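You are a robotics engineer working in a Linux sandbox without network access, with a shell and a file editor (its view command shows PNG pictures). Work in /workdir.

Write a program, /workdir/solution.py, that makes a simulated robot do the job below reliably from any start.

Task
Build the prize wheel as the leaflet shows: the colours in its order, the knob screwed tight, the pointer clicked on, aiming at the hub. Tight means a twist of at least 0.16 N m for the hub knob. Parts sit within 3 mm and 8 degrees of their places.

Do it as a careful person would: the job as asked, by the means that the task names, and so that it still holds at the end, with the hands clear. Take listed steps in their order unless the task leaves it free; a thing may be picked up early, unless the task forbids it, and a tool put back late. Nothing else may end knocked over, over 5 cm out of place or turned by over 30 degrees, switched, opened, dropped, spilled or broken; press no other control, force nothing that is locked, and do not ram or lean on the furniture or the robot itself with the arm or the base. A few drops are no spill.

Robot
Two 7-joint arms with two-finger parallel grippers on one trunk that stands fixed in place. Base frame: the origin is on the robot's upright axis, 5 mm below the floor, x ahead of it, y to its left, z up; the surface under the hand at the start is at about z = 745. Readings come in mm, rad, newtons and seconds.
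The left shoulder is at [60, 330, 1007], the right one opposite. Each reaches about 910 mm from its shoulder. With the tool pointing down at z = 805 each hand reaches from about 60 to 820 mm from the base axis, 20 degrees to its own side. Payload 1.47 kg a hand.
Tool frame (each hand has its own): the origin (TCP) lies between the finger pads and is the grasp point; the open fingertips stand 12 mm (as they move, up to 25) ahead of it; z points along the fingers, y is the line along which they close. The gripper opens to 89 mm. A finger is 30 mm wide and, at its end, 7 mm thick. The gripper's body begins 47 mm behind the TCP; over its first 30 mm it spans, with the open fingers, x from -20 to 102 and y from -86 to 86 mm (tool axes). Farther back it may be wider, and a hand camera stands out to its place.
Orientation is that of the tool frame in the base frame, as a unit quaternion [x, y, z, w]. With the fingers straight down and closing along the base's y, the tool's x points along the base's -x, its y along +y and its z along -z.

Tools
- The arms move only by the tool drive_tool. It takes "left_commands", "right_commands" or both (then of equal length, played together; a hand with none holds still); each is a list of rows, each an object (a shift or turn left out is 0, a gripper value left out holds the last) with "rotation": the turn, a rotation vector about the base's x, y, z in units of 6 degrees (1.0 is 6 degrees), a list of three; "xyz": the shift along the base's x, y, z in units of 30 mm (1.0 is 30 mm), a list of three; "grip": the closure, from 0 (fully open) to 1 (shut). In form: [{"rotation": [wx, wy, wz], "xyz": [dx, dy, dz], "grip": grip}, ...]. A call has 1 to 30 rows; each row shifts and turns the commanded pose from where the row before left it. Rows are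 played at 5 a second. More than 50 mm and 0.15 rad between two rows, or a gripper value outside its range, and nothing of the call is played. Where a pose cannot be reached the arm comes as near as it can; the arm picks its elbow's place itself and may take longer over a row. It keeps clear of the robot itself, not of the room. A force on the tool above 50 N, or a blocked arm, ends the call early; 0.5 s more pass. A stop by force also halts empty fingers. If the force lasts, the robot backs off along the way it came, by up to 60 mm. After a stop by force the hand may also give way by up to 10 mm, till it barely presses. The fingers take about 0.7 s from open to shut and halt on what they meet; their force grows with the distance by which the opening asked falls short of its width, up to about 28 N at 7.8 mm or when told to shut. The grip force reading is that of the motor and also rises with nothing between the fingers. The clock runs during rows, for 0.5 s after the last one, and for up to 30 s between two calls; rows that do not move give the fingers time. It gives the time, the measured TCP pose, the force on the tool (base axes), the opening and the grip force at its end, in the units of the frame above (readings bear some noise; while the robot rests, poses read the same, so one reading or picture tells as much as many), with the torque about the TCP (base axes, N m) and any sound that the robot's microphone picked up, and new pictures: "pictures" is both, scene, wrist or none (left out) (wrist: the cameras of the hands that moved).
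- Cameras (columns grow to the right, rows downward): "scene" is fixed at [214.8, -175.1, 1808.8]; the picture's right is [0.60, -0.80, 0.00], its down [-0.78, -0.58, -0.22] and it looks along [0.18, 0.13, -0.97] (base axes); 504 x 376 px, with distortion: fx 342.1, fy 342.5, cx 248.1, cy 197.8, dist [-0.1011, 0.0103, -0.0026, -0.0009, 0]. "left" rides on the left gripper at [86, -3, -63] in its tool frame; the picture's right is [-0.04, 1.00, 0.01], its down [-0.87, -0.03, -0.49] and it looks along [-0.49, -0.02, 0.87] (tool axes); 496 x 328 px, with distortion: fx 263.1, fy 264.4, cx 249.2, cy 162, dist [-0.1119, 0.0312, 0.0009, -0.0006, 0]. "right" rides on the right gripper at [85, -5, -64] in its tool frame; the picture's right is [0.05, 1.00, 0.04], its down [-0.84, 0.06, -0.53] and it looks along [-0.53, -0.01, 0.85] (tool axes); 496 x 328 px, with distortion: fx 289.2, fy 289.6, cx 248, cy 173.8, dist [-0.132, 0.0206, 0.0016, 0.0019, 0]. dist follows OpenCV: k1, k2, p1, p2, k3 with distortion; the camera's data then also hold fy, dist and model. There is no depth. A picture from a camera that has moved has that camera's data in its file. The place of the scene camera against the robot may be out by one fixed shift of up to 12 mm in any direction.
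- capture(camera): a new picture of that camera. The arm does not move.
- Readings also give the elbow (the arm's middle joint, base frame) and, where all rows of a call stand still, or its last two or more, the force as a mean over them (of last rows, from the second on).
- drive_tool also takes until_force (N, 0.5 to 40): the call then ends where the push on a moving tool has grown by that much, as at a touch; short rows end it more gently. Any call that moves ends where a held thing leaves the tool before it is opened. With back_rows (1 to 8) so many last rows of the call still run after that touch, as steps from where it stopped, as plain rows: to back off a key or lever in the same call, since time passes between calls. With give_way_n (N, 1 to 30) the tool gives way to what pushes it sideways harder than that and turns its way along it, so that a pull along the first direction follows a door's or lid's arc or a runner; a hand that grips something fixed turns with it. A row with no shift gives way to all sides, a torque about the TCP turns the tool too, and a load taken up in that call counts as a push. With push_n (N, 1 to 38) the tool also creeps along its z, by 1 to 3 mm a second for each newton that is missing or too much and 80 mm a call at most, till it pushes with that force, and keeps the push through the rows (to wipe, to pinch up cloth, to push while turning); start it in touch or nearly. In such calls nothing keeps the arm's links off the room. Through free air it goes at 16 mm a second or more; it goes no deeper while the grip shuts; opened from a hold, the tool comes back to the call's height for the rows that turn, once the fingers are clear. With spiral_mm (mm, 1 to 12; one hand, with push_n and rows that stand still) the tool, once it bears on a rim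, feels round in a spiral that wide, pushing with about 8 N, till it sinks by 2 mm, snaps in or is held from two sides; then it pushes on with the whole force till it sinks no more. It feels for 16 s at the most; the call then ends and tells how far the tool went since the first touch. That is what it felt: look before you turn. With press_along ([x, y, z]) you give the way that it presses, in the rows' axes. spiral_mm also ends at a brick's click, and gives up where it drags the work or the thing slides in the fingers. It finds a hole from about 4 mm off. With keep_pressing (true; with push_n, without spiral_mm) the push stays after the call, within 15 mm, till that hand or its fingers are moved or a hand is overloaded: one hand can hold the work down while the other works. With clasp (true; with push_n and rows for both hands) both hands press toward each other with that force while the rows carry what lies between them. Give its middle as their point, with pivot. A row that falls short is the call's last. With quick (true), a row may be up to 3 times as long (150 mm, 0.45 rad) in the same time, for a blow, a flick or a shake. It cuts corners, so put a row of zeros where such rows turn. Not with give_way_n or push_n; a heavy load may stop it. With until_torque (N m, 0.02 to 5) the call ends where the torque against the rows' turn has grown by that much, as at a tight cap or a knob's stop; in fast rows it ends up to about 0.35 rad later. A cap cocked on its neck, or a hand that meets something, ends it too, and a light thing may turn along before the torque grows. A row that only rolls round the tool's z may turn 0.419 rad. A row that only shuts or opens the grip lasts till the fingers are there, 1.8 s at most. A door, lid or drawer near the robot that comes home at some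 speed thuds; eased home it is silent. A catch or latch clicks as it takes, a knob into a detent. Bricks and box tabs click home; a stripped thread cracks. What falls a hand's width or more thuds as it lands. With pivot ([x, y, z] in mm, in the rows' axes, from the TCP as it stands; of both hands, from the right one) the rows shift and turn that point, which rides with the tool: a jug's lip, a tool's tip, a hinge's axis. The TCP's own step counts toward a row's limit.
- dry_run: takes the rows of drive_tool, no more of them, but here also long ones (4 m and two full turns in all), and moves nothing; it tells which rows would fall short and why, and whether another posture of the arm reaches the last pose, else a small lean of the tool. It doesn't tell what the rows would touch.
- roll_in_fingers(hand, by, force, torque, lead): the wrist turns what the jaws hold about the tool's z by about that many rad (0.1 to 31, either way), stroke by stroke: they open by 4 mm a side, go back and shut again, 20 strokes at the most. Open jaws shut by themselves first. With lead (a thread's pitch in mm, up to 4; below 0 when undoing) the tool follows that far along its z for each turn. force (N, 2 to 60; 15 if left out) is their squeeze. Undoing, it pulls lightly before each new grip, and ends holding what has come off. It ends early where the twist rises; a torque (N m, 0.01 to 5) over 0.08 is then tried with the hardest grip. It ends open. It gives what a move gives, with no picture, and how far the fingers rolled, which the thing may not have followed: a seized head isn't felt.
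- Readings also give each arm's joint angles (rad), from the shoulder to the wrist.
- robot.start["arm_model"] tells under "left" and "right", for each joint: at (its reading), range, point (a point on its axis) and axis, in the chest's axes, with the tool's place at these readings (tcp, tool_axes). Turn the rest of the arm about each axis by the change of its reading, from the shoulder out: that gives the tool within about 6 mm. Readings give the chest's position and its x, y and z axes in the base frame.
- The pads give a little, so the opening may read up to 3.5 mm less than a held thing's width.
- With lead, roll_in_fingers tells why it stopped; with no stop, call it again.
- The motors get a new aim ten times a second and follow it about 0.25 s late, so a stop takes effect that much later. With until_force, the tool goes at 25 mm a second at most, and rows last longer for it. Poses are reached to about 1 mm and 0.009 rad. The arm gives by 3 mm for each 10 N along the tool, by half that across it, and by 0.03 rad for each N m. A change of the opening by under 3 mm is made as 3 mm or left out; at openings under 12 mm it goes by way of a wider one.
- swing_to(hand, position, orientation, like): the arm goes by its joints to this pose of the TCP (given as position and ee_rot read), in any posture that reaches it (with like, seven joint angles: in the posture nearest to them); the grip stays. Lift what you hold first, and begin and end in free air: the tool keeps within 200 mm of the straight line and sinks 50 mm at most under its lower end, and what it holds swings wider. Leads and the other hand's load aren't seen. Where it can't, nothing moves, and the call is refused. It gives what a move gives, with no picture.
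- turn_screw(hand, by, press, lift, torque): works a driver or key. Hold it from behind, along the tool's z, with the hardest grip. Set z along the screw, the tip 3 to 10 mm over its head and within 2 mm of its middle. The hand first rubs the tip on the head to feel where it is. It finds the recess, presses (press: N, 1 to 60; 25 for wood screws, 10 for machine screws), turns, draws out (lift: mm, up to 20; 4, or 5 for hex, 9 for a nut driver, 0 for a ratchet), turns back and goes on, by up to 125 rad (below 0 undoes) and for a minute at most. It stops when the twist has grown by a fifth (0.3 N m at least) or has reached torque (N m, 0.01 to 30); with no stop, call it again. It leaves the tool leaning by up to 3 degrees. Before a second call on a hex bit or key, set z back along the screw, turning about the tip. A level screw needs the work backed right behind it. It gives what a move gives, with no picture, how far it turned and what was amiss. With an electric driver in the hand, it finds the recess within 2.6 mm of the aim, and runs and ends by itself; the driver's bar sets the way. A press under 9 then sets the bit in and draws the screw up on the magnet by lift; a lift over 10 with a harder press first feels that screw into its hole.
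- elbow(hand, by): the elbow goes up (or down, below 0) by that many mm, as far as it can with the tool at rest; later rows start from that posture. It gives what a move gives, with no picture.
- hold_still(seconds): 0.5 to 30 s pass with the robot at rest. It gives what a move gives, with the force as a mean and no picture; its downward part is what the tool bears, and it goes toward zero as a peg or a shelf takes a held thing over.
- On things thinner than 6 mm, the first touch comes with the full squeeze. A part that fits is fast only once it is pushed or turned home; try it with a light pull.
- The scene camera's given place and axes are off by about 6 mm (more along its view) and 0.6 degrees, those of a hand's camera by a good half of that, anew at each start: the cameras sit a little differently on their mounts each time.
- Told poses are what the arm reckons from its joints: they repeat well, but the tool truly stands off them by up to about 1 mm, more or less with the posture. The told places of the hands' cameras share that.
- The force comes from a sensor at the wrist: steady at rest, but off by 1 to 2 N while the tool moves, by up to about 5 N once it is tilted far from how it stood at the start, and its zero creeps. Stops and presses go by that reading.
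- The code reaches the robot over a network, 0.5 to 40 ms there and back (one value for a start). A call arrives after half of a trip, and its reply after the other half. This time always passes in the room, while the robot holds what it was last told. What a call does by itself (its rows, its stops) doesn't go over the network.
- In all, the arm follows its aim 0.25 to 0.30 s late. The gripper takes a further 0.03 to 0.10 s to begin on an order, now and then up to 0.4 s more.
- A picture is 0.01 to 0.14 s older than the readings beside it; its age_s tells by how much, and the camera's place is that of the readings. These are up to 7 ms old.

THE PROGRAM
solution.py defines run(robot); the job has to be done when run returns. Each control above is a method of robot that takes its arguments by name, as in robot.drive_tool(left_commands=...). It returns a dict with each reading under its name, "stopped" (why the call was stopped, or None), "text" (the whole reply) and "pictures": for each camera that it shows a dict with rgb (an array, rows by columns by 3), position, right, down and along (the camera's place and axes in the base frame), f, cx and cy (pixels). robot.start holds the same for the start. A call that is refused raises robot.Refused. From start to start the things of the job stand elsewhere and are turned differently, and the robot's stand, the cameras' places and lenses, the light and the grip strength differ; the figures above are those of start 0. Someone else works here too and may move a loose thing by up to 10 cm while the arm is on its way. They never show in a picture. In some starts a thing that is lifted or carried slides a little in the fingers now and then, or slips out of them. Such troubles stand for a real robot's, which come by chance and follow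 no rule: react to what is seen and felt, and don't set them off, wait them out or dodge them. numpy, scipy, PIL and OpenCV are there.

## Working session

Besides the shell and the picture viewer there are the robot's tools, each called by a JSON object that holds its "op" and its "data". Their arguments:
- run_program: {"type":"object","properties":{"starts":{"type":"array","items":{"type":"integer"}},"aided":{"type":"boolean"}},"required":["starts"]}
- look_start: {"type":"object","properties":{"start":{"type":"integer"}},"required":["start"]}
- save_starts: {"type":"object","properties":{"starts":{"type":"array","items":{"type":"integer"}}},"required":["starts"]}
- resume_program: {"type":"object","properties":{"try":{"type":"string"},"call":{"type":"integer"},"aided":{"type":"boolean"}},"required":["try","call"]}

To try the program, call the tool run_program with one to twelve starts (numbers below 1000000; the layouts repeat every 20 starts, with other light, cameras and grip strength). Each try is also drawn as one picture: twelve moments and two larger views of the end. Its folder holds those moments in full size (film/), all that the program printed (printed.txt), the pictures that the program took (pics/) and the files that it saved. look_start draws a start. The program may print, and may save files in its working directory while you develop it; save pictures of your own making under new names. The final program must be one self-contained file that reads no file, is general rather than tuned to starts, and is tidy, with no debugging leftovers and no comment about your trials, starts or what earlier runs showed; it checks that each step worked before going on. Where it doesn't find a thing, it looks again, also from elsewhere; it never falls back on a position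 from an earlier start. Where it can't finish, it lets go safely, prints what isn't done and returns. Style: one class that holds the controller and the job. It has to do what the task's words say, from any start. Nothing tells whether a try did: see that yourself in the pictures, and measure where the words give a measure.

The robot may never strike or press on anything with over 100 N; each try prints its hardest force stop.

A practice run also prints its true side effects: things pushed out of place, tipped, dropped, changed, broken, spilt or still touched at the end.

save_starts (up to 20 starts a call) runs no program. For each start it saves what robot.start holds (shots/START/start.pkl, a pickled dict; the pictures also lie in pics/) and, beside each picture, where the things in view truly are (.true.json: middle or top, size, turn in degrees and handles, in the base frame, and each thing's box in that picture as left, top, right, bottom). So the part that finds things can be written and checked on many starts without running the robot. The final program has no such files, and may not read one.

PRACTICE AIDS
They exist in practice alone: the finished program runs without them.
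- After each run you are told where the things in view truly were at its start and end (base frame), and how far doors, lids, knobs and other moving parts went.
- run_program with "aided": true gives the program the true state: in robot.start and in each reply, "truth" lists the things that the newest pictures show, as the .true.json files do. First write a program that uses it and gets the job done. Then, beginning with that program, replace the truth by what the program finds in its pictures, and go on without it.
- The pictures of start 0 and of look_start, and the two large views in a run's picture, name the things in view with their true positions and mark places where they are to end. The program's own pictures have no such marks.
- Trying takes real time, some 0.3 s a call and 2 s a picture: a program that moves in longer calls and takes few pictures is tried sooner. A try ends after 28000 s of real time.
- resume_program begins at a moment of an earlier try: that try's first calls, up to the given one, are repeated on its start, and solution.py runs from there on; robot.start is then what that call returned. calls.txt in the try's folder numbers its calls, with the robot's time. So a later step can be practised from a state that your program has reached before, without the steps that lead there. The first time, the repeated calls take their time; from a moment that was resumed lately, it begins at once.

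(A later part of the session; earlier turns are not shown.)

```bash
cd /workdir && cat src/60_wheel.py src/99_run.py
```

```text
    # ------------------------------------------------------------------ the wheel

    def hub(self):
        """The stand's pose; once the disc hides its foot, the disc tells best where the axle is."""
        stand = self.poses["stand"]
        if "disc" not in self.built:
            return stand
        axle = np.r_[self.poses["disc"][:2, 3], self.board]
        return frame(axle, (bearing(carry(stand, (0, POST_OUT * self.size, 0)) - axle) - np.pi / 2) * UP)

    def seats(self, name):
        """The poses in which a part is in its place."""
        if name in COLOURS:
            return [self.poses["disc"] @ pocket(self.order.index(name), self.size)]
        if name == "pointer":
            return [frame(carry(self.poses["stand"], self.size * np.array([0, POST_OUT, POINTER_SEAT])), yaw_of(self.hub()) * UP)]
        height, count = {"ring": (BASE_TOP, 12), "disc": (BASE_TOP + RING_HEIGHT, 6), "knob": (KNOB_SEAT, 12)}[name]
        return [raised(self.hub(), self.size * height) @ spin(turn) for turn in all_round(count)]

    def note_built(self, name):
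        """Counts a part as built; the wedges become a part of the disc's shape."""
        self.built.append(name)
        wedges = [carry(pocket(index), solid) for index, colour in enumerate(self.order) if colour in self.built
                  for solid in KIT["wedge"]["solids"]]
        self.shapes["disc"] = self.make_shape(**dict(KIT["disc"], solids=KIT["disc"]["solids"] + wedges))

    def wheel_bodies(self):
        return {name: make_body(name, self.poses[name], (1.5, 1.5, 0.4, 1e-4, 1e-4, 0.03))
                for name in self.built if name not in COLOURS}

    def track_wheel(self, views, reach, *parts):
        """Fits parts together with the stand and the disc; false where the upper one does not show in its place."""
        self.poses["stand"] = self.hub()
        bodies = self.wheel_bodies()
        large = {name: bodies.pop(name) for name in ("stand", "disc") if name in bodies}
        self.fit([*parts, *large.values()], views, reach, list(bodies.values()))
        shown = {name: body.pose for name, body in large.items() if body.seen > 60 and body.score > 0.55}
        self.poses.update(shown)
        self.poses.update({name: self.seats(name)[0] for name in self.built if name not in large})
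        return list(large)[-1] in shown

    def count_pockets(self, view):
        """Turns the disc's pose by whole pockets until its wedges are where the view shows their colours."""
        disc = self.poses["disc"]
        faces = self.project(view, [carry(disc @ pocket(index, self.size), WEDGE_FACE) for index in range(6)])
        tints = tint_of(np.median(sample(view.smooth, faces), axis=1), np.percentile(view.rgb.max(2), 70))
        gaps = [sum(self.tint_gap(tint, colour) for tint, colour in zip(np.roll(tints, -first, 0), self.order)
                    if colour in self.built) for first in range(6)]
        self.poses["disc"] = disc @ spin(-np.argmin(gaps) * np.pi / 3)

    def find_wheel(self, hand):
        """Finds the wheel anew, in case it was pushed or spun."""
        name, views, known = "disc" if "disc" in self.built else "stand", [], self.poses
        for _ in range(3):
            middle = self.core_of(name, known[name])
            views.append(self.look(hand, middle, 320, unlike=views))
            ground = self.ground_map(views[-1], middle[2])
            outline, turns, _ = self.match_outline(ground, name)
            cell = np.unravel_index(np.argmax(outline * (norm(ground.at - middle, axis=2) < 140)), outline.shape)
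            self.poses = known | {part: frame(ground.at[cell] - middle) @ known[part] for part in self.built}
            self.poses[name] = self.poses[name] @ spin(wrap(turns[cell] - yaw_of(known[name]), np.pi / 3))
            if name == "disc":
                self.count_pockets(views[-1])
            if self.track_wheel(views, 10) and self.track_wheel(views, 5):
                return
            self.poses = known

    def inspect(self, name):
        """Looks at a part's place from two sides and measures the part there; false where it doesn't show."""
        views, parts = [], []
        point = (self.seats(name)[0][:3, 3] + carry(self.poses["stand"], (0, 30, 50))) / 2
        for _ in range(2):
            views.append(self.look(hand_for(name), point, 190, unlike=views))
        for turn, reach in product((-0.4, 0.4, 0) if name == "pointer" else (0,), (8, 4)):
            parts.append(make_body(kind_of(name), self.seats(name)[0] @ spin(turn), (3, 3, 3, 0.04, 0.04, 0.1)))
            self.track_wheel(views, reach, parts[-1])
        part = max(parts, key=lambda part: part.score)
        self.poses[name], self.leads[name] = part.pose, [self.core_of(name, part.pose)]
        return part.score > 0.55

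    def turn_off_seat(self, name):
        return yaw_of(inv(self.seats(name)[0]) @ self.poses[name])

    def is_seated(self, name):
        if not self.inspect(name):
            return False
        pose, seat = self.poses[name], self.seats(name)[0]
        shift = norm(self.core_of(name, pose) - self.core_of(name, seat))
        rise = abs(self.corners_of(name, pose) - self.corners_of(name, seat))[:, 2].max()
        return max(shift, rise) < SEAT_TOLERANCE and (name in PERIOD or abs(self.turn_off_seat(name)) < TURN_TOLERANCE)

    # ------------------------------------------------------------------ taking and putting

    def grips(self, name):
        """Ways to grip a part: the tool's pose and the point between the pads, both in the part's frame."""
        width, floor, top = self.size * np.array(HOLD[kind_of(name)])
        turns, foot = (90, 270) if name == "pointer" else range(0, 360, 15), np.eye(4)
        if name == "pointer" and quarter_turns(self.poses[name]):
            up = self.poses[name][2, :3]
            roll = np.arctan2(up[1], abs(up[0]))
            foot = (frame((0, 0, 8.3 * self.size), (0, np.sign(up[0]) * np.pi / 2, 0)) @ frame(turn=(-roll, 0, 0))
                    @ frame((0, -10.5, -8.6 * self.size)))
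            floor = 1.3
        grips, height = [], min(top - 2, floor + 8)
        for turn, lean, cant in product(radians(turns), radians(np.arange(-40, 41, 8)), (0, -0.22, 0.22)):
            sine, cosine = abs(np.sin(lean)), np.cos(lean)
            depth = (height - floor - max(9 * sine, 15 * sine - 6 * cosine)) / cosine - abs(cant) * (width / 2 + 7)
            hold = foot @ frame(height * UP, turn * UP) @ frame(turn=(0, lean, 0)) @ frame(turn=(cant, 0, 0))
            if depth > 1 or not cant:
                grips.append(make_grip(hold, depth, width, abs(lean) + 8 * abs(cant), top - floor - 5))
        return grips

    def crowding(self, name, pose, opening):
        """How near the hand comes to other parts; infinite where it would touch the leaflet or the table."""
        if not self.clear_of_room(pose, opening):
            return np.inf
        return max(0, 2 - self.gap_to_parts(self.hand_points(pose, opening), but=name))

    def choose_grip(self, hand, name, grips, targets, shunned=()):
        """The best grip that suits both where the part lies and one of the targets, with that target's index."""
        options, yaw = [], self.coordinates(hand)[6]
        for grip in grips:
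            pose = self.poses[name] @ grip.pose
            if self.in_reach(hand, pose):
                cost = (3 * grip.lean + self.strain(hand, pose) + 0.1 * abs(self.coordinates(hand, pose)[6] - yaw)
                        + 4 * abs(pose[2, 1]) + 6 * max((abs(pose[:3, 1] @ axis) for axis in shunned), default=0))
                options += [(cost + self.strain(hand, goal) + 0.05 * norm(goal[:3, 0] - pose[:3, 0]), grip, index)
                            for index, goal in enumerate(targets @ grip.pose) if self.in_reach(hand, goal)]
        least, best = np.inf, None
        for cost, grip, index in sorted(options, key=lambda option: option[0]):
            if cost >= least:
                break
            cost += sum(self.crowding(name, pose @ grip.pose, grip.width + 14) for pose in (self.poses[name], targets[index]))
            if cost < least:
                least, best = cost, (grip, index)
        return best

    def close_on(self, hand, name, pose, grip):
        """Shuts the fingers on a part, which then lies centred and square between them."""
        self.set_opening(hand, 0)
        if abs(self.opening(hand) - grip.width + 0.8) > 3:
            raise RuntimeError(f"the fingers shut to {self.opening(hand)} mm, which is not the {name}")
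        inside = inv(self.tool(hand)) @ pose
        middle, axis = carry(inside, grip.middle), inside[:3, 2]
        square = (0, np.sign(axis[1]), 0) if abs(axis[1]) > 0.7 else unit(axis * (1, 0, 1))
        inside = frame(middle * (1, 0, 1), np.cross(axis, square)) @ frame(-middle) @ inside
        self.held[hand] = Record(name=name, pose=inside, width=self.opening(hand))
        self.poses.pop(name, None)

    def grasp(self, hand, name, grip):
        """Brings the fingers down round a part, narrower if they meet something, and shuts them; gives the way up."""
        goal = self.poses[name] @ grip.pose
        up = unit(UP - goal[2, 1] * goal[:3, 1])
        self.travel(hand, frame((grip.spare + 16) * up) @ goal, opening=grip.width + 14)
        self.settle(hand, frame((grip.spare + 14) * up) @ goal)
        self.move(hand, goal, step=5, until_force=4)
        if (self.tool(hand) - goal)[2, 3] > 3:
            self.shunned.append(goal[:3, 1])
            self.set_opening(hand, grip.width + 6)
            self.move(hand, goal, step=5, until_force=4)
        if (self.tool(hand) - goal)[2, 3] > grip.spare:
            raise RuntimeError(f"the fingers met something beside the {name}")
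        if self.now["stopped"]:
            self.move(hand, raised(self.aim[hand], 0.8))
        self.close_on(hand, name, self.poses[name], grip)
        return up

    def take(self, hand, name, grip):
        pose = self.poses[name]
        up = self.grasp(hand, name, grip)
        if not self.move(hand, frame(12 * up) @ self.aim[hand], step=5, until_force=8):
            self.release(hand)
            raise RuntimeError(f"the {name} did not come up")
        if tilt_of(pose) < 0.05 and pose[2, 3] < self.board + 4:
            self.vacated[kind_of(name)].append(np.r_[self.core_of(name, pose)[:2], pose[2, 3]])
        self.clicked = False

    def grip_in_place(self, hand, name, grips=None):
        choice = self.choose_grip(hand, name, grips or self.grips(name), [self.poses[name]])
        if not choice:
            raise RuntimeError(f"the {name} lies out of reach")
        return choice[0]

    def turn_in_place(self, name, pivot, angle):
        """Takes hold of a part on the wheel and turns it about an upright axis."""
        hand, pose = hand_for(name), self.poses[name]
        self.grasp(hand, name, self.grip_in_place(hand, name))
        self.poses[name] = pose
        self.move(hand, *arc(self.aim[hand], pivot, angle), until_force=6)
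        self.release(hand)

    def carry_to(self, hand, pose):
        """Brings the held part to a pose."""
        held = self.held[hand]
        corners, goal = self.corners_of(held.name, held.pose), pose @ inv(held.pose)
        self.travel(hand, goal, hang=max(28, *(-(corners @ tool[2, :3]).min() for tool in (self.aim[hand], goal))))

    def release(self, hand):
        """Lets go, and draws the hand up."""
        self.held.pop(hand, None)
        if self.opening(hand) > 3:
            self.set_opening(hand, self.opening(hand) + 12)
        self.move(hand, raised(self.tool(hand), 30), step=15)

    def spare_places(self, hand, name):
        """Free poses for a part that a hand and its own hand reach: beside the stand, or where its like lay."""
        beside, kind = frame(self.poses["stand"][:3, 3]) @ spin(yaw_of(self.leaflet.pose)), kind_of(name)
        spots = carry(beside, [(x, side * y, 0) for x in (10, -30, 50) for y in range(135, 280, 20) for side in (1, -1)])
        outline, core = self.size * self.shapes[kind].at[::3], self.core_of(name, np.eye(4)) * (1, 1, 0)

        def cost(place):
            short = sum(max(0, 40 - self.wrist_room(arm, place @ FINGERS_DOWN)[0]) for arm in (hand, hand_for(name)))
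            return short / 5 + max(0, 14 - self.gap_to_parts(carry(place, outline), but=name))

        return sorted((frame(spot, turn * UP) @ frame(-core) for spot in [*spots, *self.vacated[kind]]
                       for turn in all_round(8)), key=cost)[:32]

    def set_down(self, hand, pose):
        held = self.held[hand]
        self.carry_to(hand, raised(pose, 14))
        self.settle(hand, raised(pose, 14) @ inv(held.pose), within=3)
        self.move(hand, raised(pose, -13) @ inv(held.pose), step=3, until_force=4)
        self.poses[held.name] = self.tool(hand) @ held.pose
        self.leads[held.name] = [self.core_of(held.name, self.poses[held.name])]
        self.release(hand)

    def pick_for(self, name, targets, suits=lambda grip: True):
        """Picks a part up so that it can go to one of the targets, by way of a spare place if need be."""
        hand = hand_for(name)
        for _ in range(3):
            grips = list(filter(suits, self.grips(name)))
            choice = self.choose_grip(hand, name, grips, targets, self.shunned)
            if choice:
                self.take(hand, name, choice[0])
                return choice[1]
            grips = [grip for grip in grips if any(self.in_reach(hand, target @ grip.pose) for target in targets)]
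            places = [place for place in self.spare_places(hand, name)
                      if any(self.strain(hand, place @ grip.pose) < 0.2 for grip in grips)]
            choice = places and self.choose_grip(hand, name, self.grips(name), places[:24], self.shunned)
            if not choice:
                break
            self.take(hand, name, choice[0])
            self.set_down(hand, places[choice[1]])
            self.find(name)
        raise RuntimeError(f"the {name} lies out of reach")

    def resting(self, name, attitude):
        """A part's pose when it rests on a level top at the origin."""
        return raised(attitude, -self.corners_of(name, attitude)[:, 2].min())

    def put_aside(self, hand):
        """Lays the held part on a spare place, on the face that is turned away from the hand."""
        held = self.held[hand]
        rest = min(RESTS.get(held.name, ROLLS[:1]), key=lambda rest: tilt_of(rest @ inv(held.pose) @ FINGERS_DOWN))
        self.set_down(hand, min(self.spare_places(hand, held.name) @ self.resting(held.name, rest), key=lambda place: (
            self.strain(hand, place @ inv(held.pose)) + self.crowding(held.name, place @ inv(held.pose), held.width + 14))))

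    def tip_over(self, hand, name):
        """Turns a part that lies on the wrong face by most of a quarter turn; it settles by the rest."""
        pose, width, middle = self.poses[name], HOLD[name][0], (0, 0, np.mean(HOLD[name][1:]))
        heading = bearing(-pose[:3, 2])
        if name == "pointer":
            heading, width, middle = bearing(pose[:3, 0]), POINTER_LENGTH, POINTER_MIDDLE
        level = inv(pose) @ frame(carry(pose, self.size * np.array(middle)), heading * UP)
        grips = [make_grip(level @ frame(turn=(0, -lean, 0)) @ spin(turn), 3, width * self.size)
                 for lean in radians(np.arange(15, 56, 5)) for turn in (0, np.pi)]
        places = self.spare_places(hand, name) @ self.resting(name, frame(turn=(0, radians(72), 0)) @ inv(level))
        choice = self.choose_grip(hand, name, grips, places)
        if choice:
            self.take(hand, name, choice[0])
            self.set_down(hand, places[choice[1]])
            return
        grips += [make_grip(level @ frame(turn=(0, lean, 0)) @ spin(turn), 3, width * self.size)
                  for lean in radians(np.arange(-10, 41, 10)) for turn in (0, np.pi)]
        self.take(hand, name, self.grip_in_place(hand, name, grips))
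        self.put_aside(hand)

    def stand_pointer_up(self):
        """The left hand lifts the lying pointer by its ends; the right takes it from its top and stands it down."""
        sides = (1, -1)
        meetings = [frame((430, 0, self.board + 200), (np.pi / 4, 0, 0)) @ spin(side * np.pi / 2) for side in sides]
        index = self.pick_for("pointer", meetings, lambda grip: -0.2 < grip.pose[1, 2] < 0.15)
        side = sides[index]
        self.carry_to("left", meetings[index])
        self.fit_held("left", self.capture("left"), 8)
        hold = frame(self.size * np.add(POINTER_MIDDLE, (-2 * side, 0, 0)), (side < 0) * np.pi * UP)
        pose, grip = self.tool("left") @ self.held["left"].pose, make_grip(hold, 5.5, POINTER_LENGTH * self.size)
        goal = pose @ grip.pose
        self.reach("right", goal @ frame((0, 0, -110)), goal @ frame((0, 0, -32)), opening=grip.width + 14)
        self.reach("right", goal, step=5, until_force=5)
        self.close_on("right", "pointer", pose, grip)
        self.set_opening("left", self.held.pop("left").width + 10)
        self.reach("left", self.aim["left"] @ frame((0, 0, -90)), step=20)
        self.put_aside("right")

    # ------------------------------------------------------------------ fitting parts

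    def fit_held(self, hand, view, reach):
        """Measures how the part lies in the fingers, where it may have slid; true where the wheel shows too."""
        held, kind = self.held[hand], kind_of(self.held[hand].name)
        firm, sag = (1.5, 0.3, 0.3, 0.005, 0.01, 0.05), 0.14 if kind == "wedge" else 0.01
        behind = list(self.wheel_bodies().values())
        stayed = self.fit([make_body(kind, held.pose, firm, held=True)], [view], 8, behind)
        guesses = [frame((20 + slide) * UP, (0, tilt, 0)) @ frame(-20 * UP) @ held.pose
                   for slide in (2, 5, 8) for tilt in (0, -sag, sag)]
        slid = max((self.fit([make_body(kind, pose, (0.2, 0.3, 4, 0.005, sag, 0.1), held=True)], [view], 9, behind)
                    for pose in guesses), key=lambda body: body.score)
        moved = norm((stayed.pose - held.pose)[:3, 3]) > 2 and (slid.pose - held.pose)[2, 3] > 0
        part = make_body(kind, slid.pose if slid.score > stayed.score + (-0.05 if moved else 0.1) else held.pose, firm, held=True)
        shown = self.track_wheel([view], reach, part)
        if part.score < 0.45:
            raise RuntimeError(f"the {held.name} no longer lies in the fingers as it did")
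        held.pose = part.pose
        return shown

    def line_up(self, hand, name, index):
        """Holds the part just over its place; gives the tool's pose with the part in that place."""
        hover = ENTRY[kind_of(name)] * self.size + 6
        self.carry_to(hand, raised(self.seats(name)[index], max(hover + 18, 50)))
        for reach in (8, 4):
            if not self.fit_held(hand, self.capture(hand), reach) and name != "disc":
                raise RuntimeError("the wheel is not where it was")
            goal = self.seats(name)[index] @ inv(self.held[hand].pose)
            self.settle(hand, raised(goal, hover))
        return goal

    def lower(self, hand, goal, force, beyond=1.5):
        """Lowers the tool to the goal or until it bears on something; gives the height that is left."""
        left = self.aim[hand][2, 3] - goal[2, 3]
        self.move(hand, raised(self.aim[hand], -left - beyond), step=4, until_force=force)
        return self.tool(hand)[2, 3] - goal[2, 3]

    def slip_on(self, hand, goal, short):
        """Lowers a part over the axle or the pin until it is at most so far short, feeling for the hole."""
        for _ in range(3):
            if self.lower(hand, goal, 5) < short:
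                return
            self.play(hand, [{"xyz": [0, 0, 0]}] * 3, push_n=6, spiral_mm=3, press_along=(-UP).tolist())
            self.aim[hand] = self.tool(hand)
        raise RuntimeError(f"the {self.held[hand].name} did not go on")

    def press(self, hand, force):
        """Bears down step by step up to a force or a click, and yields to forces from the side."""
        for _ in range(25):
            push = np.subtract(self.now[hand + "_force"], self.unloaded)
            if self.clicked or push[2] > force or norm(push) > PRESS_LIMIT:
                return
            self.shift(hand, np.r_[np.clip(push[:2] / 8, -1, 1), -np.clip((force - push[2]) / 5, 1, 3)])

    def screw_knob(self, hand):
        """Starts the thread with half a turn in one grip, then rolls the knob tight."""
        self.press(hand, 3)
        knob, room = self.aim[hand] @ self.held.pop(hand).pose, self.now[hand + "_joint angles"][6] + JOINT_END
        self.move(hand, *arc(self.aim[hand], knob, -np.clip(room, 0.1, np.pi)), push_n=3, until_torque=0.3)
        for _ in range(6):
            self.now = self.robot.roll_in_fingers(hand=hand, by=25, force=25, torque=KNOB_TORQUE, lead=THREAD_PITCH)
            self.aim[hand] = self.tool(hand)
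            if self.now["stopped"]:
                break
        if "torque" not in (self.now["stopped"] or ""):
            raise RuntimeError(f"the knob did not come tight ({self.now['stopped']})")

    def aim_pointer(self):
        """Turns the pointer on its pin until it aims at the hub."""
        for _ in range(4):
            if not (self.inspect("pointer") and self.is_on_spindle("pointer")):
                raise RuntimeError("the pointer is not on its pin")
            if abs(self.turn_off_seat("pointer")) < TURN_TOLERANCE / 2:
                return
            self.turn_in_place("pointer", self.poses["pointer"], -self.turn_off_seat("pointer"))
        raise RuntimeError("the pointer does not aim at the hub")

    def click_pointer(self, hand):
        """Presses the pointer home with the shut fingertips."""
        pose = self.poses["pointer"]
        attitude = steps_of(pose @ self.grip_in_place(hand, "pointer").pose)[3:]
        above = frame(carry(pose, (HOLD["pointer"][2] * self.size + 7) * UP), attitude) @ frame(-fingertip(0) * UP)
        self.travel(hand, above, opening=0)
        self.settle(hand, above)
        self.press(hand, PRESS_LIMIT)
        self.release(hand)
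        if not self.clicked:
            raise RuntimeError("the pointer did not click")

    def is_on_spindle(self, name):
        """Whether the knob or the pointer is already on its way down the axle or the pin."""
        *aside, height = (self.poses[name] - self.seats(name)[0])[:3, 3]
        return name in ("knob", "pointer") and norm(aside) < 3 and abs(height) < {"knob": 10, "pointer": 7}[name]

    def bring_to_seat(self, hand, name):
        """Carries a part to its place and lowers it."""
        index = self.pick_for(name, self.seats(name), lambda grip: name != "knob" or not grip.lean)
        if name == "knob":
            goals = self.seats(name) @ inv(self.held[hand].pose)
            index = np.argmax([self.coordinates(hand, goal)[6] - 5 * self.strain(hand, goal) for goal in goals])
        goal = self.line_up(hand, name, index)
        if name not in COLOURS:
            self.slip_on(hand, goal, {"knob": ENTRY["knob"] * self.size - 1.2, "pointer": 7}.get(name, 4))
        elif self.lower(hand, goal, 4, beyond=0) > 3:
            raise RuntimeError(f"the {name} did not sink into its pocket")

    def align_disc(self):
        """Turns the disc by a peg until the first colour lies at the pointer's post."""
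        for _ in range(5):
            turn = -np.clip(self.turn_off_seat("disc"), -1, 1)
            if abs(turn) < 0.75 * TURN_TOLERANCE:
                return
            nearest = min(self.order, key=lambda colour: norm(self.poses[colour][:3, 3] - self.shoulder["right"]))
            self.turn_in_place(nearest, self.hub(), turn)
            self.poses["disc"] = self.poses["disc"] @ spin(turn)
            self.find_wheel("right")

    def find_upright(self, hand, name):
        """Finds a part and, if it lies on another face, stands it up."""
        for _ in range(5):
            self.find(name)
            if name not in RESTS or not quarter_turns(self.poses[name]):
                return
            if name == "pointer" and quarter_turns(self.poses[name]) == 1:
                self.stand_pointer_up()
            else:
                self.tip_over(hand, name)
        raise RuntimeError(f"the {name} does not stand upright")

    def put_in_place(self, name):
        hand = hand_for(name)
        if name == "pointer":
            self.align_disc()
        self.find_upright(hand, name)
        if not self.is_on_spindle(name):
            self.bring_to_seat(hand, name)
        elif name == "knob":
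            self.grasp(hand, name, self.grip_in_place(hand, name, [grip for grip in self.grips(name) if not grip.lean]))
        if name == "knob":
            self.screw_knob(hand)
        self.release(hand)
        if name == "pointer" and not self.clicked:
            self.aim_pointer()
            self.click_pointer(hand)

    def free_hands(self):
        """After a setback: draws the hands back, looks for the wheel and puts aside what is still held."""
        for hand in ("right", "left"):
            self.aim[hand], held = self.tool(hand), self.held.get(hand)
            if not held or self.opening(hand) < held.width - 4:
                self.set_opening(hand, self.opening(hand) + 12)
                if self.held.pop(hand, None):
                    self.leads[held.name].insert(0, np.r_[self.aim[hand][:2, 3], self.board + 10])
            way = UP if self.aim[hand][2, 3] < self.board + 150 else -self.aim[hand][:3, 2]
            self.move(hand, frame(70 * way) @ self.aim[hand], step=5, until_force=15)
        self.find_wheel(next(iter(self.held), "left"))
        for hand in list(self.held):
            self.put_aside(hand)

    def install(self, name):
        self.shunned = []
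        for attempt in range(ATTEMPTS):
            try:
                if attempt:
                    self.free_hands()
                self.put_in_place(name)
                if not self.is_seated(name):
                    self.find_wheel(hand_for(name))
                    if not self.is_seated(name):
                        raise RuntimeError(f"the {name} is not in its place yet")
                self.note_built(name)
                return
            except RuntimeError as setback:
                print(setback)
        self.free_hands()
        raise RuntimeError(f"the {name} could not be fitted")

    def run(self):
        try:
            for hand in SIDE:
                self.capture(hand)
                self.unwind(hand)
            self.survey()
            for name in ["ring", "disc", "knob", *self.order, "pointer"]:
                self.install(name)
            print("the wheel is built:", ", ".join(self.order))
        except (RuntimeError, self.robot.Refused) as trouble:
            print(f"{trouble}; not fitted:", ", ".join(name for name in TINTS if name not in self.built))
        for hand in SIDE:
            if hand in self.held:
                self.move(hand, raised(self.aim[hand], self.board - self.aim[hand][2, 3]), step=8, until_force=4)
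                self.release(hand)
            self.park(hand)

def run(robot):
    PrizeWheelJob(robot).run()
```

```bash
cd /workdir && cat src/20_sight.py src/50_look.py; cat dev/log.py
```

```text
    # ------------------------------------------------------------------ cameras

    def capture(self, hand):
        return self.make_view(hand, self.robot.capture(camera=hand)["pictures"][hand])

    def make_view(self, hand, picture):
        axes = Rotation.from_matrix(np.array([picture["right"], picture["down"], picture["along"]]).T)
        told = frame(picture["position"], axes.as_rotvec())
        self.mounts[hand].append(steps_of(inv(self.tool(hand)) @ told))
        view = Record(hand=hand, told=told, tool=self.tool(hand), opening=self.opening(hand),
                      focal=np.array([picture["f"], picture.get("fy", picture["f"])]),
                      centre=np.array([picture["cx"], picture["cy"]]),
                      distortion=np.array(picture.get("dist", np.zeros(5)), float), rgb=picture["rgb"],
                      smooth=cv2.GaussianBlur(picture["rgb"].astype(np.float32), (0, 0), 0.6))
        view.free = self.open_sight(view)
        return view

    def mount(self, hand):
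        """The hand camera's pose in the tool frame."""
        mean = np.mean(self.mounts[hand], axis=0)
        return frame(mean[:3], mean[3:]) @ self.camera_error[hand]

    def eye(self, view):
        return view.told @ self.camera_error[view.hand]

    @staticmethod
    def lens(view, points):
        """Pixels of points that are given in the camera's frame."""
        depth = np.maximum(points[..., 2], 1.0)
        x, y = points[..., 0] / depth, points[..., 1] / depth
        k1, k2, p1, p2, k3 = view.distortion
        r = x * x + y * y
        gain = 1 + r * (k1 + r * (k2 + r * k3))
        bent = np.stack([x * gain + 2 * p1 * x * y + p2 * (r + 2 * x * x),
                         y * gain + p1 * (r + 2 * y * y) + 2 * p2 * x * y], -1)
        return np.where((r < 2.4)[..., None], bent * view.focal + view.centre, -99.0)

    def project(self, view, points):
        return self.lens(view, carry(inv(self.eye(view)), points))

    @staticmethod
    def in_frame(view, pixels, border=3):
        return ((pixels > border) & (pixels < np.array(view.rgb.shape[1::-1]) - 1 - border)).all(-1)

    @staticmethod
    def finger_blocks(opening, margin):
        """Each finger's thin end, its thicker root and its links as ranges of the tool's x, y and z."""
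        tip, inner = fingertip(opening), opening / 2
        parts = [(9.0, 7.0, tip - 8, tip), (15.0, 7.0, tip - 22, tip - 6), (15.0, 15.0, tip - 48, tip - 20),
                 (17.0, 41.0, tip - 80, tip - 46)]
        return [((-wide - margin, wide + margin), sorted((side * (inner - margin), side * (inner + thick + margin))),
                 (back - margin, front + margin)) for side in (1, -1) for wide, thick, back, front in parts]

    def open_sight(self, view, margin=2.0):
        """A mask of the pixels that the hand's own fingers leave free."""
        mask = np.ones(view.rgb.shape[:2], np.uint8)
        for ranges in self.finger_blocks(view.opening, margin):
            pixels = self.project(view, carry(view.tool, block(*ranges)))
            pixels = pixels[(pixels != -99).all(1)]
            if len(pixels) > 2:
                cv2.fillConvexPoly(mask, cv2.convexHull(np.round(pixels).astype(np.int32)), 0)
        return mask

    def flatten(self, view, plane, xs, ys):
        """The picture as it falls on a grid in a plane's x and y, and where it is valid."""
        pixels = self.project(view, carry(plane, np.stack([*np.meshgrid(xs, ys), np.zeros((len(ys), len(xs)))], -1)))
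        valid = self.in_frame(view, pixels, 1) & (sample(self.open_sight(view, 5.0), pixels) > 0)
        return sample(view.rgb.astype(np.float32), pixels), valid

    # ------------------------------------------------------------------ looking about

    def look(self, hand, point, distance, yaw=None, lean=(0, 0, 0), unlike=()):
        """A picture of a point, taken near the given yaw and lean, and from another side than some views."""
        point, options = np.array(point, float), []
        yaw = self.coordinates(hand)[6] if yaw is None else yaw
        outward, mount = unit(np.cross(point - self.shoulder[hand], UP)), self.mount(hand)
        for turn, stretch in product(all_round(24), radians(np.arange(-20, 41, 10))):
            attitude = frame(turn=lean + stretch * outward) @ spin(yaw + turn) @ FINGERS_DOWN
            ray = (attitude @ mount)[:3, :3] @ (0, -0.07, 1)
            pose = frame(point - distance * ray - (attitude @ mount)[:3, 3]) @ attitude
            if self.in_reach(hand, pose):
                sameness = sum(max(0, 0.62 - norm(ray - unit(point - view.told[:3, 3]))) for view in unlike)
                options.append((3 * abs(stretch) + abs(self.coordinates(hand, pose)[6] - yaw) + 6 * sameness
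                                + self.strain(hand, pose), pose))
        for _, pose in sorted(options, key=lambda option: option[0]):
            points = self.hand_points(pose, FULL_OPENING)
            if self.clear_of_leaflet(points) and self.gap_to_parts(points) > 14 and points[:, 2].min() > self.board + 25:
                self.travel(hand, pose, opening=None if hand in self.held else FULL_OPENING)
                return self.capture(hand)
        raise RuntimeError(f"the {hand} hand cannot get a view of {point.round()}")

    def scan(self, hand, sweep):
        """Views of the hand's side of the table; each sweep looks from other places."""
        side, swing = SIDE[hand], spin(radians((0, 35, -35)[sweep]))
        stations = [(400, 380), (600, 420), (600, 160), (400, 100)]
        return [self.look(hand, (x + 50 * sweep, side * y, self.board), 375, side * np.pi / 2 + yaw_of(swing),
                          carry(swing, (-side * radians(20), 0, 0))) for x, y in stations]

    def note_leads(self, hand, views):
        """Notes where the views show the hand's loose parts."""
        grounds = [self.ground_map(view, self.board + 7) for view in views]
        loose = [name for name in TINTS if hand_for(name) == hand and name not in self.built]
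        for name in loose:
            self.poses.pop(name, None)
        if hand == "right":
            wedges = self.distinct([seen for name in loose for seen in self.spot(name, grounds) if seen.score > 0.4])
            wedges = wedges[:len(loose)]
            gaps = np.array([self.tint_gap(seen.tint, name) for seen in wedges for name in loose])
            for wedge, colour in zip(*linear_sum_assignment(gaps.reshape(-1, len(loose)) ** 2)):
                self.poses[loose[colour]] = wedges[wedge].pose
                self.tints[loose[colour]] = (wedges[wedge].tint + TINTS[loose[colour]][0]) / 2
        for name in loose:
            sightings = self.spot(name, grounds)[:3]
            self.leads[name] = [seen.at for seen in sightings]
            if sightings:
                self.poses[name] = sightings[0].pose

    def calibrate(self, hand):
        """Finds the camera's true place on the hand, the kit's size and the stand from views all round it."""
        side, centre = SIDE[hand], carry(self.poses["stand"], (0, 15, 30))
        heading, views = bearing(centre - self.shoulder[hand]), []
        for yaw, aside, inward, distance in ((100, 0, -5, 350), (35, 0, 12, 190), (125, 20, -5, 180),
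                                             (215, 0, -22, 190), (300, -20, -5, 180), (250, 0, -10, 320)):
            lean = carry(spin(heading), radians([side * aside, inward, 0]))
            views.append(self.look(hand, centre, distance, heading + side * radians(yaw), lean))
        stand = make_body("stand", self.poses["stand"], (20, 20, 10, 1e-4, 1e-4, 0.3))
        self.fit([stand], views[::5], 14)
        for reach in (16, 6):
            self.fit([stand], views, reach, calibrate=True)
        if stand.score < 0.65:
            self.camera_error[hand] = np.eye(4)
            return False
        self.poses["stand"], self.board, self.size_slack = stand.pose, stand.pose[2, 3], 0.002
        return True

    def survey(self):
        """Finds the stand, calibrates both cameras on it, reads the leaflet and notes the loose parts."""
        for sweep in range(3):
            views, sightings = {hand: self.scan(hand, sweep) for hand in SIDE}, []
            for view, self.size in product(views["left"][2:] + views["right"][2:], (0.98, 1.1, 1.04)):
                sightings += self.spot("stand", [self.ground_map(view, self.board + 7)])
            for seen in self.distinct(sightings)[:2]:
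                self.poses["stand"], self.size, self.size_slack = seen.pose, 1.04, 0.05
                if self.calibrate("right") and self.calibrate("left"):
                    self.read_leaflet()
                    for hand in SIDE:
                        self.note_leads(hand, views[hand])
                    return
        raise RuntimeError("the stand was not found")

    def first_guesses(self, name, seen):
        """Ways in which a part may lie on the line of sight on which it was spotted."""
        upright, heights = spin(yaw_of(seen.pose)), [self.board + 9, self.board - 1]
        if norm((seen.at - self.poses["stand"][:3, 3])[:2]) < 135:
            heights += [self.board + 27, self.board + 45, seen.at[2]]
        guesses = [(height, upright) for height in heights]
        guesses += [(height + 7, frame(turn=carry(spin(turn), (0.3, 0, 0))) @ upright)
                    for height, turn in product(heights[1::2], all_round(6))]
        guesses += [(height, spin(turn) @ upright @ rest)
                    for height, turn, rest in product(heights, all_round(8), RESTS.get(name, [])[:2])]
        ray = (seen.at - seen.eye) / (seen.at - seen.eye)[2]
        return [frame(seen.at + ray * (height - seen.at[2])) @ guess @ frame(-self.core_of(name, np.eye(4)))
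                for height, guess in guesses]

    def best_fit(self, name, poses, views, tilt, reaches=(11, 8, 4)):
        """The best of the fits that start from some poses; tilt is how far they may tip."""
        kind, slack, behind = kind_of(name), (8, 8, 6, tilt, tilt, 0.4), list(self.wheel_bodies().values())
        for reach in reaches:
            bodies = [self.fit([make_body(kind, pose, slack)], views, reach, behind) for pose in poses]
            for body in bodies:
                above_table = self.corners_of(name, body.pose)[:, 2].min() > self.board - 16
                body.score *= above_table * min(1, body.seen / (2.2 * self.shapes[kind].radius * len(views)))
            bodies.sort(key=lambda body: -body.score)
            poses = [body.pose for body in bodies[:5]]
            if name == "pointer":
                poses += [pose @ frame(2 * CORE_HEIGHT * self.size * UP, (0, np.pi, 0)) for pose in poses[:2]]
        return bodies[0]

    def fit_loose(self, name, seen, views):
        """The pose that suits the views best; unless it is clearly tilted, a part is taken to lie on a level top."""
        free = self.best_fit(name, self.first_guesses(name, seen), views, 0.2)
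        middle = frame(self.core_of(name, free.pose), (bearing(free.pose[:3, 1]) - np.pi / 2) * UP)
        rests = [spin(turn) @ rest for turn in all_round(12) for rest in RESTS[name]] if name in RESTS else [np.eye(4)]
        level = self.best_fit(name, [middle @ rest @ frame(-self.core_of(name, np.eye(4))) for rest in rests], views, 1e-4, (7, 6, 4))
        free = self.best_fit(name, [free.pose, level.pose], views, 0.2, (5, 4))
        return level if level.score > free.score - 0.04 else free

    def note_ledge(self, name, view):
        """Keeps the fingers from closing across the board's edge, where a low part lies beside it."""
        if name in ("ring", "knob") and self.poses[name][2, 3] < self.board - 6:
            ground = self.ground_map(view, self.board)
            out = norm((ground.at - self.poses[name][:3, 3])[..., :2], axis=2)
            self.shunned.append(spin(np.angle(ground.edges[(out > 21) & (out < 48)].sum()) / 2)[:3, 0])

    def examine(self, hand, name, point):
        """Locates a loose part near a point from two sides, or from three if in doubt; false where it isn't there."""
        views, extra = [], 40 * (name == "disc")
        for distance, within in ((200, 140), (155, 30)):
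            views.append(self.look(hand, point, distance + extra, unlike=views))
            sightings = [seen for seen in self.spot(name, [self.ground_map(views[-1], point[2])])
                         if norm(seen.at - point) < within]
            if not sightings:
                return False
            seen = max(sightings, key=lambda seen: seen.score - norm(seen.at - point) / 600)
            point = seen.at
        body = self.fit_loose(name, seen, views)
        if body.score < 0.72:
            body = self.fit_loose(name, seen, [*views, self.look(hand, point, 155 + extra, unlike=views)])
        if body.score < 0.58:
            return False
        self.poses[name], self.leads[name] = body.pose, [self.core_of(name, body.pose)]
        self.note_ledge(name, views[-1])
        return True

    def find(self, name):
        hand = hand_for(name)
        for sweep in range(4):
            if sweep:
                self.note_leads(hand, self.scan(hand, sweep - 1))
                self.leads[name].append(carry(self.hub(), (0, 0, 46 if "disc" in self.built else 27)))
            if any(self.examine(hand, name, point) for point in self.leads[name]):
                return
        raise RuntimeError(f"the {name} was not found")

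    # ------------------------------------------------------------------ the leaflet

    def place_leaflet(self, view):
        """Places the leaflet by the two drawings of the finished wheel, where many hues meet."""
        ground = self.ground_map(view, self.board + 30)
        a, b = tint_of(ground.rgb).transpose(2, 0, 1)[:2]
        mean_a, mean_b, aa, bb, ab = (cv2.GaussianBlur(field, (0, 0), 9) for field in (a, b, a * a, b * b, a * b))
        variety = np.maximum((aa - mean_a ** 2) * (bb - mean_b ** 2) - (ab - mean_a * mean_b) ** 2, 0) ** 0.25
        cells, best = list(map(tuple, peaks(variety * ground.valid, 0.22, 31))), -np.inf
        for left, right in product(cells, cells):
            across, middle = ground.at[left] - ground.at[right], (ground.at[left] + ground.at[right]) / 2
            yaw = bearing(across) - np.pi / 2
            score = min(variety[left], variety[right]) - abs(norm(across) - 196) / 400 - middle[0] / 4000
            if abs(norm(across) - 196) < 28 and abs(yaw) < radians(30) and score > best:
                best, pose = score, frame(middle, yaw * UP) @ frame((-28, 0, -40))
                self.leaflet = Record(pose=pose, middle=middle, planes=[ConvexHull(carry(pose, EASEL)).equations],
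                                      drawing=frame(ground.at[right], yaw * UP) @ SHEET)
        return best > -np.inf

    def read_colours(self, view, wheel, radius):
        """The colours of a wheel's six sectors, clockwise from its y axis."""
        patch = [(r * np.sin(a), r * np.cos(a), 0) for r in np.linspace(0.5, 0.85, 8) * radius
                 for a in np.linspace(-0.3, 0.3, 9)]
        pixels = self.project(view, [carry(wheel @ spin(-k * np.pi / 3), patch) for k in range(6)])
        tints = tint_of(np.median(sample(view.smooth, pixels), axis=1))[:, :2]
        known = np.array([TINTS[name][0][:2] for name in COLOURS])
        tints, known = tints - tints.mean(0), known - known.mean(0)
        order = linear_sum_assignment(tints @ known.T, maximize=True)[1]
        likeness = (tints * known[order]).sum() / (norm(tints) * norm(known) + 1e-9)
        return [COLOURS[k] for k in order] if likeness > 0.9 else []

    def read_drawing(self, view):
        """The order in the drawing of the wheel from above."""
        grid = np.arange(-60.0, 61.0)
        image, valid = self.flatten(view, self.leaflet.drawing, grid, grid)
        ink = valid & (norm(np.log((image + 8) / (np.median(image, axis=(0, 1)) + 8)), axis=2) > 0.4)
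        ink = cv2.morphologyEx(ink.astype(np.uint8), cv2.MORPH_CLOSE, np.ones((5, 5), np.uint8))
        _, radius, _, (column, row) = cv2.minMaxLoc(cv2.distanceTransform(ink, cv2.DIST_L2, 5))
        wheel = self.leaflet.drawing @ frame((grid[column], grid[row], 0))
        return self.read_colours(view, wheel, radius) if 21 < radius < 35 else []

    def read_leaflet(self):
        """Reads the order of the colours until two pictures agree."""
        for aside in (40, -120, 180):
            if not self.place_leaflet(self.look("left", (740, aside, self.board + 70), 470, 0.1, (0, -0.35, 0))):
                continue
            readings = []
            for distance in (340, 270, 300):
                view = self.look("left", self.leaflet.middle, distance, yaw_of(self.leaflet.pose))
                readings.append(self.place_leaflet(view) and self.read_drawing(view))
                if readings[-1] and readings.count(readings[-1]) > 1:
                    self.order = readings[-1]
                    return
        raise RuntimeError("the leaflet could not be read")


import pickle, time, traceback
np.set_printoptions(precision=1,suppress=True,linewidth=200)
NAMES={'stand':'wheel stand','disc':'wheel disc','ring':'bearing ring','knob':'hub knob','pointer':'wheel pointer'}
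NAMES.update({c:c+' prize wedge' for c in ('red','orange','yellow','green','blue','purple')})
def true_size(T): return (T['wheel disc']['size'][0]/176+T['wheel stand']['size'][1]/191.5)/2
def true_centre(name):
    return {'stand':(0,26.1,36),'disc':(0,0,15.4),'ring':(0,0,5.9),'knob':(0,0,10.7),'pointer':(0,-10.2,8.6)}.get(name,(0,-21,13.1))
def true_pose(T,name):
    t=T[NAMES[name]]
    return frame(t['centre'],(0,0,radians(t['yaw'])))@frame(-np.array(true_centre(name))*true_size(T))
def true_leaflet(T):
    L=T['wheel leaflet']; return frame(L['centre'][:2]+[L['foot_top_z'][0]],(0,0,radians(L['yaw']+90)))@frame((-95*L['size'][0]/396,0,0))
def true_error(T,name,pose):
    t=T[NAMES[name]]; per={'disc':60,'ring':1e-6,'knob':1e-6}.get(name,360)
    return np.r_[carry(pose,np.array(true_centre(name))*true_size(T))-t['centre'],wrap(np.degrees(bearing(pose[:3,0]))-t['yaw'],per),np.degrees(tilt_of(pose))-t['tilt']]
def print(*a,**k):
    import builtins; builtins.print(*a,**k)
    if 'file' not in k: JOB[0].log('SETBACK' if 'is built' not in str(a[0]) else 'DONE',*a)
JOB=[None]
class Spy:
    def __init__(s,r,j): s.r=r; s.j=j; s.start=r.start; s.Refused=r.Refused
    def __getattr__(s,n):
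        def call(**k):
            j=s.j; j.calls+=1; r=getattr(s.r,n)(**k)
            for x in r.get('truth') or []: j.T[x['name']]=x
            if n!='capture':
                h=k.get('hand') or ('left' if 'left_commands' in k else 'right')
                ex=[l[:150] for l in r['text'].split('\n') if not l.startswith(('left_','right_','chest','t:','truth','pictures','left joints','right joints'))]
                o={a:b for a,b in k.items() if 'commands' not in a}
                if ex or o: j.log('   ',n,h,o,r[h+'_position'],'F',r[h+'_force'],'M',r[h+'_torque'][2],'w',r[h+'_grip_width'],[e.replace("the force on the tool changed by as much as was asked; the commanded pose now lies on the row's line, as far along as","FORCE") for e in ex])
            return r
        return call
class Dev(PrizeWheelJob):
    def __init__(s,robot):
        s.T={x['name']:x for x in robot.start.get('truth') or []}; s.calls=0; s.f=open('log.txt','w'); s.views=[]; s.fits=[]; s.states={}; JOB[0]=s
        super().__init__(Spy(robot,s))
    def log(s,*a): print('[%d %.0f]'%(s.calls,s.now['t']),*a,file=s.f,flush=True)
    def err(s,n,pose):
        try: return true_error(s.T,n,pose)
        except KeyError: return pose[:3,3]
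    def capture(s,h):
        v=super().capture(h); v.truth={n:s.T[n] for n in s.T if n in NAMES.values()}; v.id=len(s.views); v.call=s.calls; c=Record(**v.__dict__); del c.smooth,c.free; c.rgb=cv2.imencode('.jpg',v.rgb,[cv2.IMWRITE_JPEG_QUALITY,98,cv2.IMWRITE_JPEG_SAMPLING_FACTOR,cv2.IMWRITE_JPEG_SAMPLING_FACTOR_444])[1]; s.views.append(c); return v
    def fit(s,bodies,views,reach=8.0,behind=(),calibrate=False):
        r=super().fit(bodies,views,reach,behind,calibrate); s.last=Record(bodies=bodies,views=[v.id for v in views],behind=behind,reach=reach); return r
    def keep(s,tag,n):
        s.last.tag=tag; s.last.name=n; s.fits.append(s.last); return 'f%d'%(len(s.fits)-1)
    def calibrate(s,h):
        r=super().calibrate(h); s.log('calib',h,r,s.keep('calib','stand'),'%.2f size %.3f'%(s.last.bodies[0].score,s.size),s.err('stand',s.poses['stand']),steps_of(s.camera_error[h])[:3]); return r
    def fit_loose(s,n,seen,views):
        b=super().fit_loose(n,seen,views); s.last.bodies=[b]; s.log('loose',n,s.keep('loose',n),'%.2f'%b.score,'tilt %.0f'%np.degrees(tilt_of(b.pose)),s.err(n,b.pose)); return b
    def track_wheel(s,views,reach,*parts):
        r=super().track_wheel(views,reach,*parts); part=s.last.bodies[0]; d=steps_between(part.guess,part.pose); d[3:]*=57.3
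        s.log('held' if part.held else 'seat',s.cur,s.keep('held' if part.held else 'seat',s.cur),'d',d,*['| %s %.2f n%d %s'%(b.kind,b.score,b.seen,s.err(s.cur if b is part and parts else b.kind,place_of(b,views[-1]))) for b in s.last.bodies]); return r
    def take(s,h,n,g):
        s.log('take',n,'lean %.0f'%np.degrees(g.lean),'yaw %.0f'%np.degrees(s.coordinates(h,s.poses[n]@g.pose)[6]),'w %.1f'%g.width); super().take(h,n,g)
    def screw_knob(s,h):
        g=lambda:[s.T.get(NAMES[n],{}).get('yaw') for n in ('stand','disc')]
        a=g(); super().screw_knob(h); s.robot.capture(camera='scene'); s.robot.capture(camera=h); s.log('SCREWED yaw',a,g())
    def shift(s,h,d): super().shift(h,d); s.log('press',s.now[h+'_position'],s.now[h+'_force'])
    def lower(s,*a,**k): r=super().lower(*a,**k); s.log('lowered',s.cur,'%.1f'%r); return r
    def find_wheel(s,h): s.log('FIND WHEEL',h); super().find_wheel(h)
    def unwind(s,h):
        q=s.now[h+'_joint angles']; super().unwind(h); s.log('UNWIND' if s.calls>8 else 'unwind',h,q,s.now[h+'_joint angles'])
    def scan(s,h,k): s.log('scan',h,k); return super().scan(h,k)
    def set_down(s,h,p): s.log('SET DOWN',h,p[:3,3]); return super().set_down(h,p)
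    def free_hands(s): return super().free_hands()
    def state(s): return pickle.dumps({k:v for k,v in s.__dict__.items() if k not in ('robot','f','views','fits','states','shapes','now','last')})
    def install(s,n):
        s.cur=n; s.log('== install',n); s.states[n]=s.state(); super().install(n)
    def dump(s):
        import resource; s.log('rss',resource.getrusage(0).ru_maxrss//1024,'cpu %.0f'%time.process_time())
        pickle.dump((s.views,s.fits,s.states,s.state()),open('dump.pkl','wb'))
def run(robot):
    j=Dev(robot)
    try: j.run()
    finally: j.dump()
```

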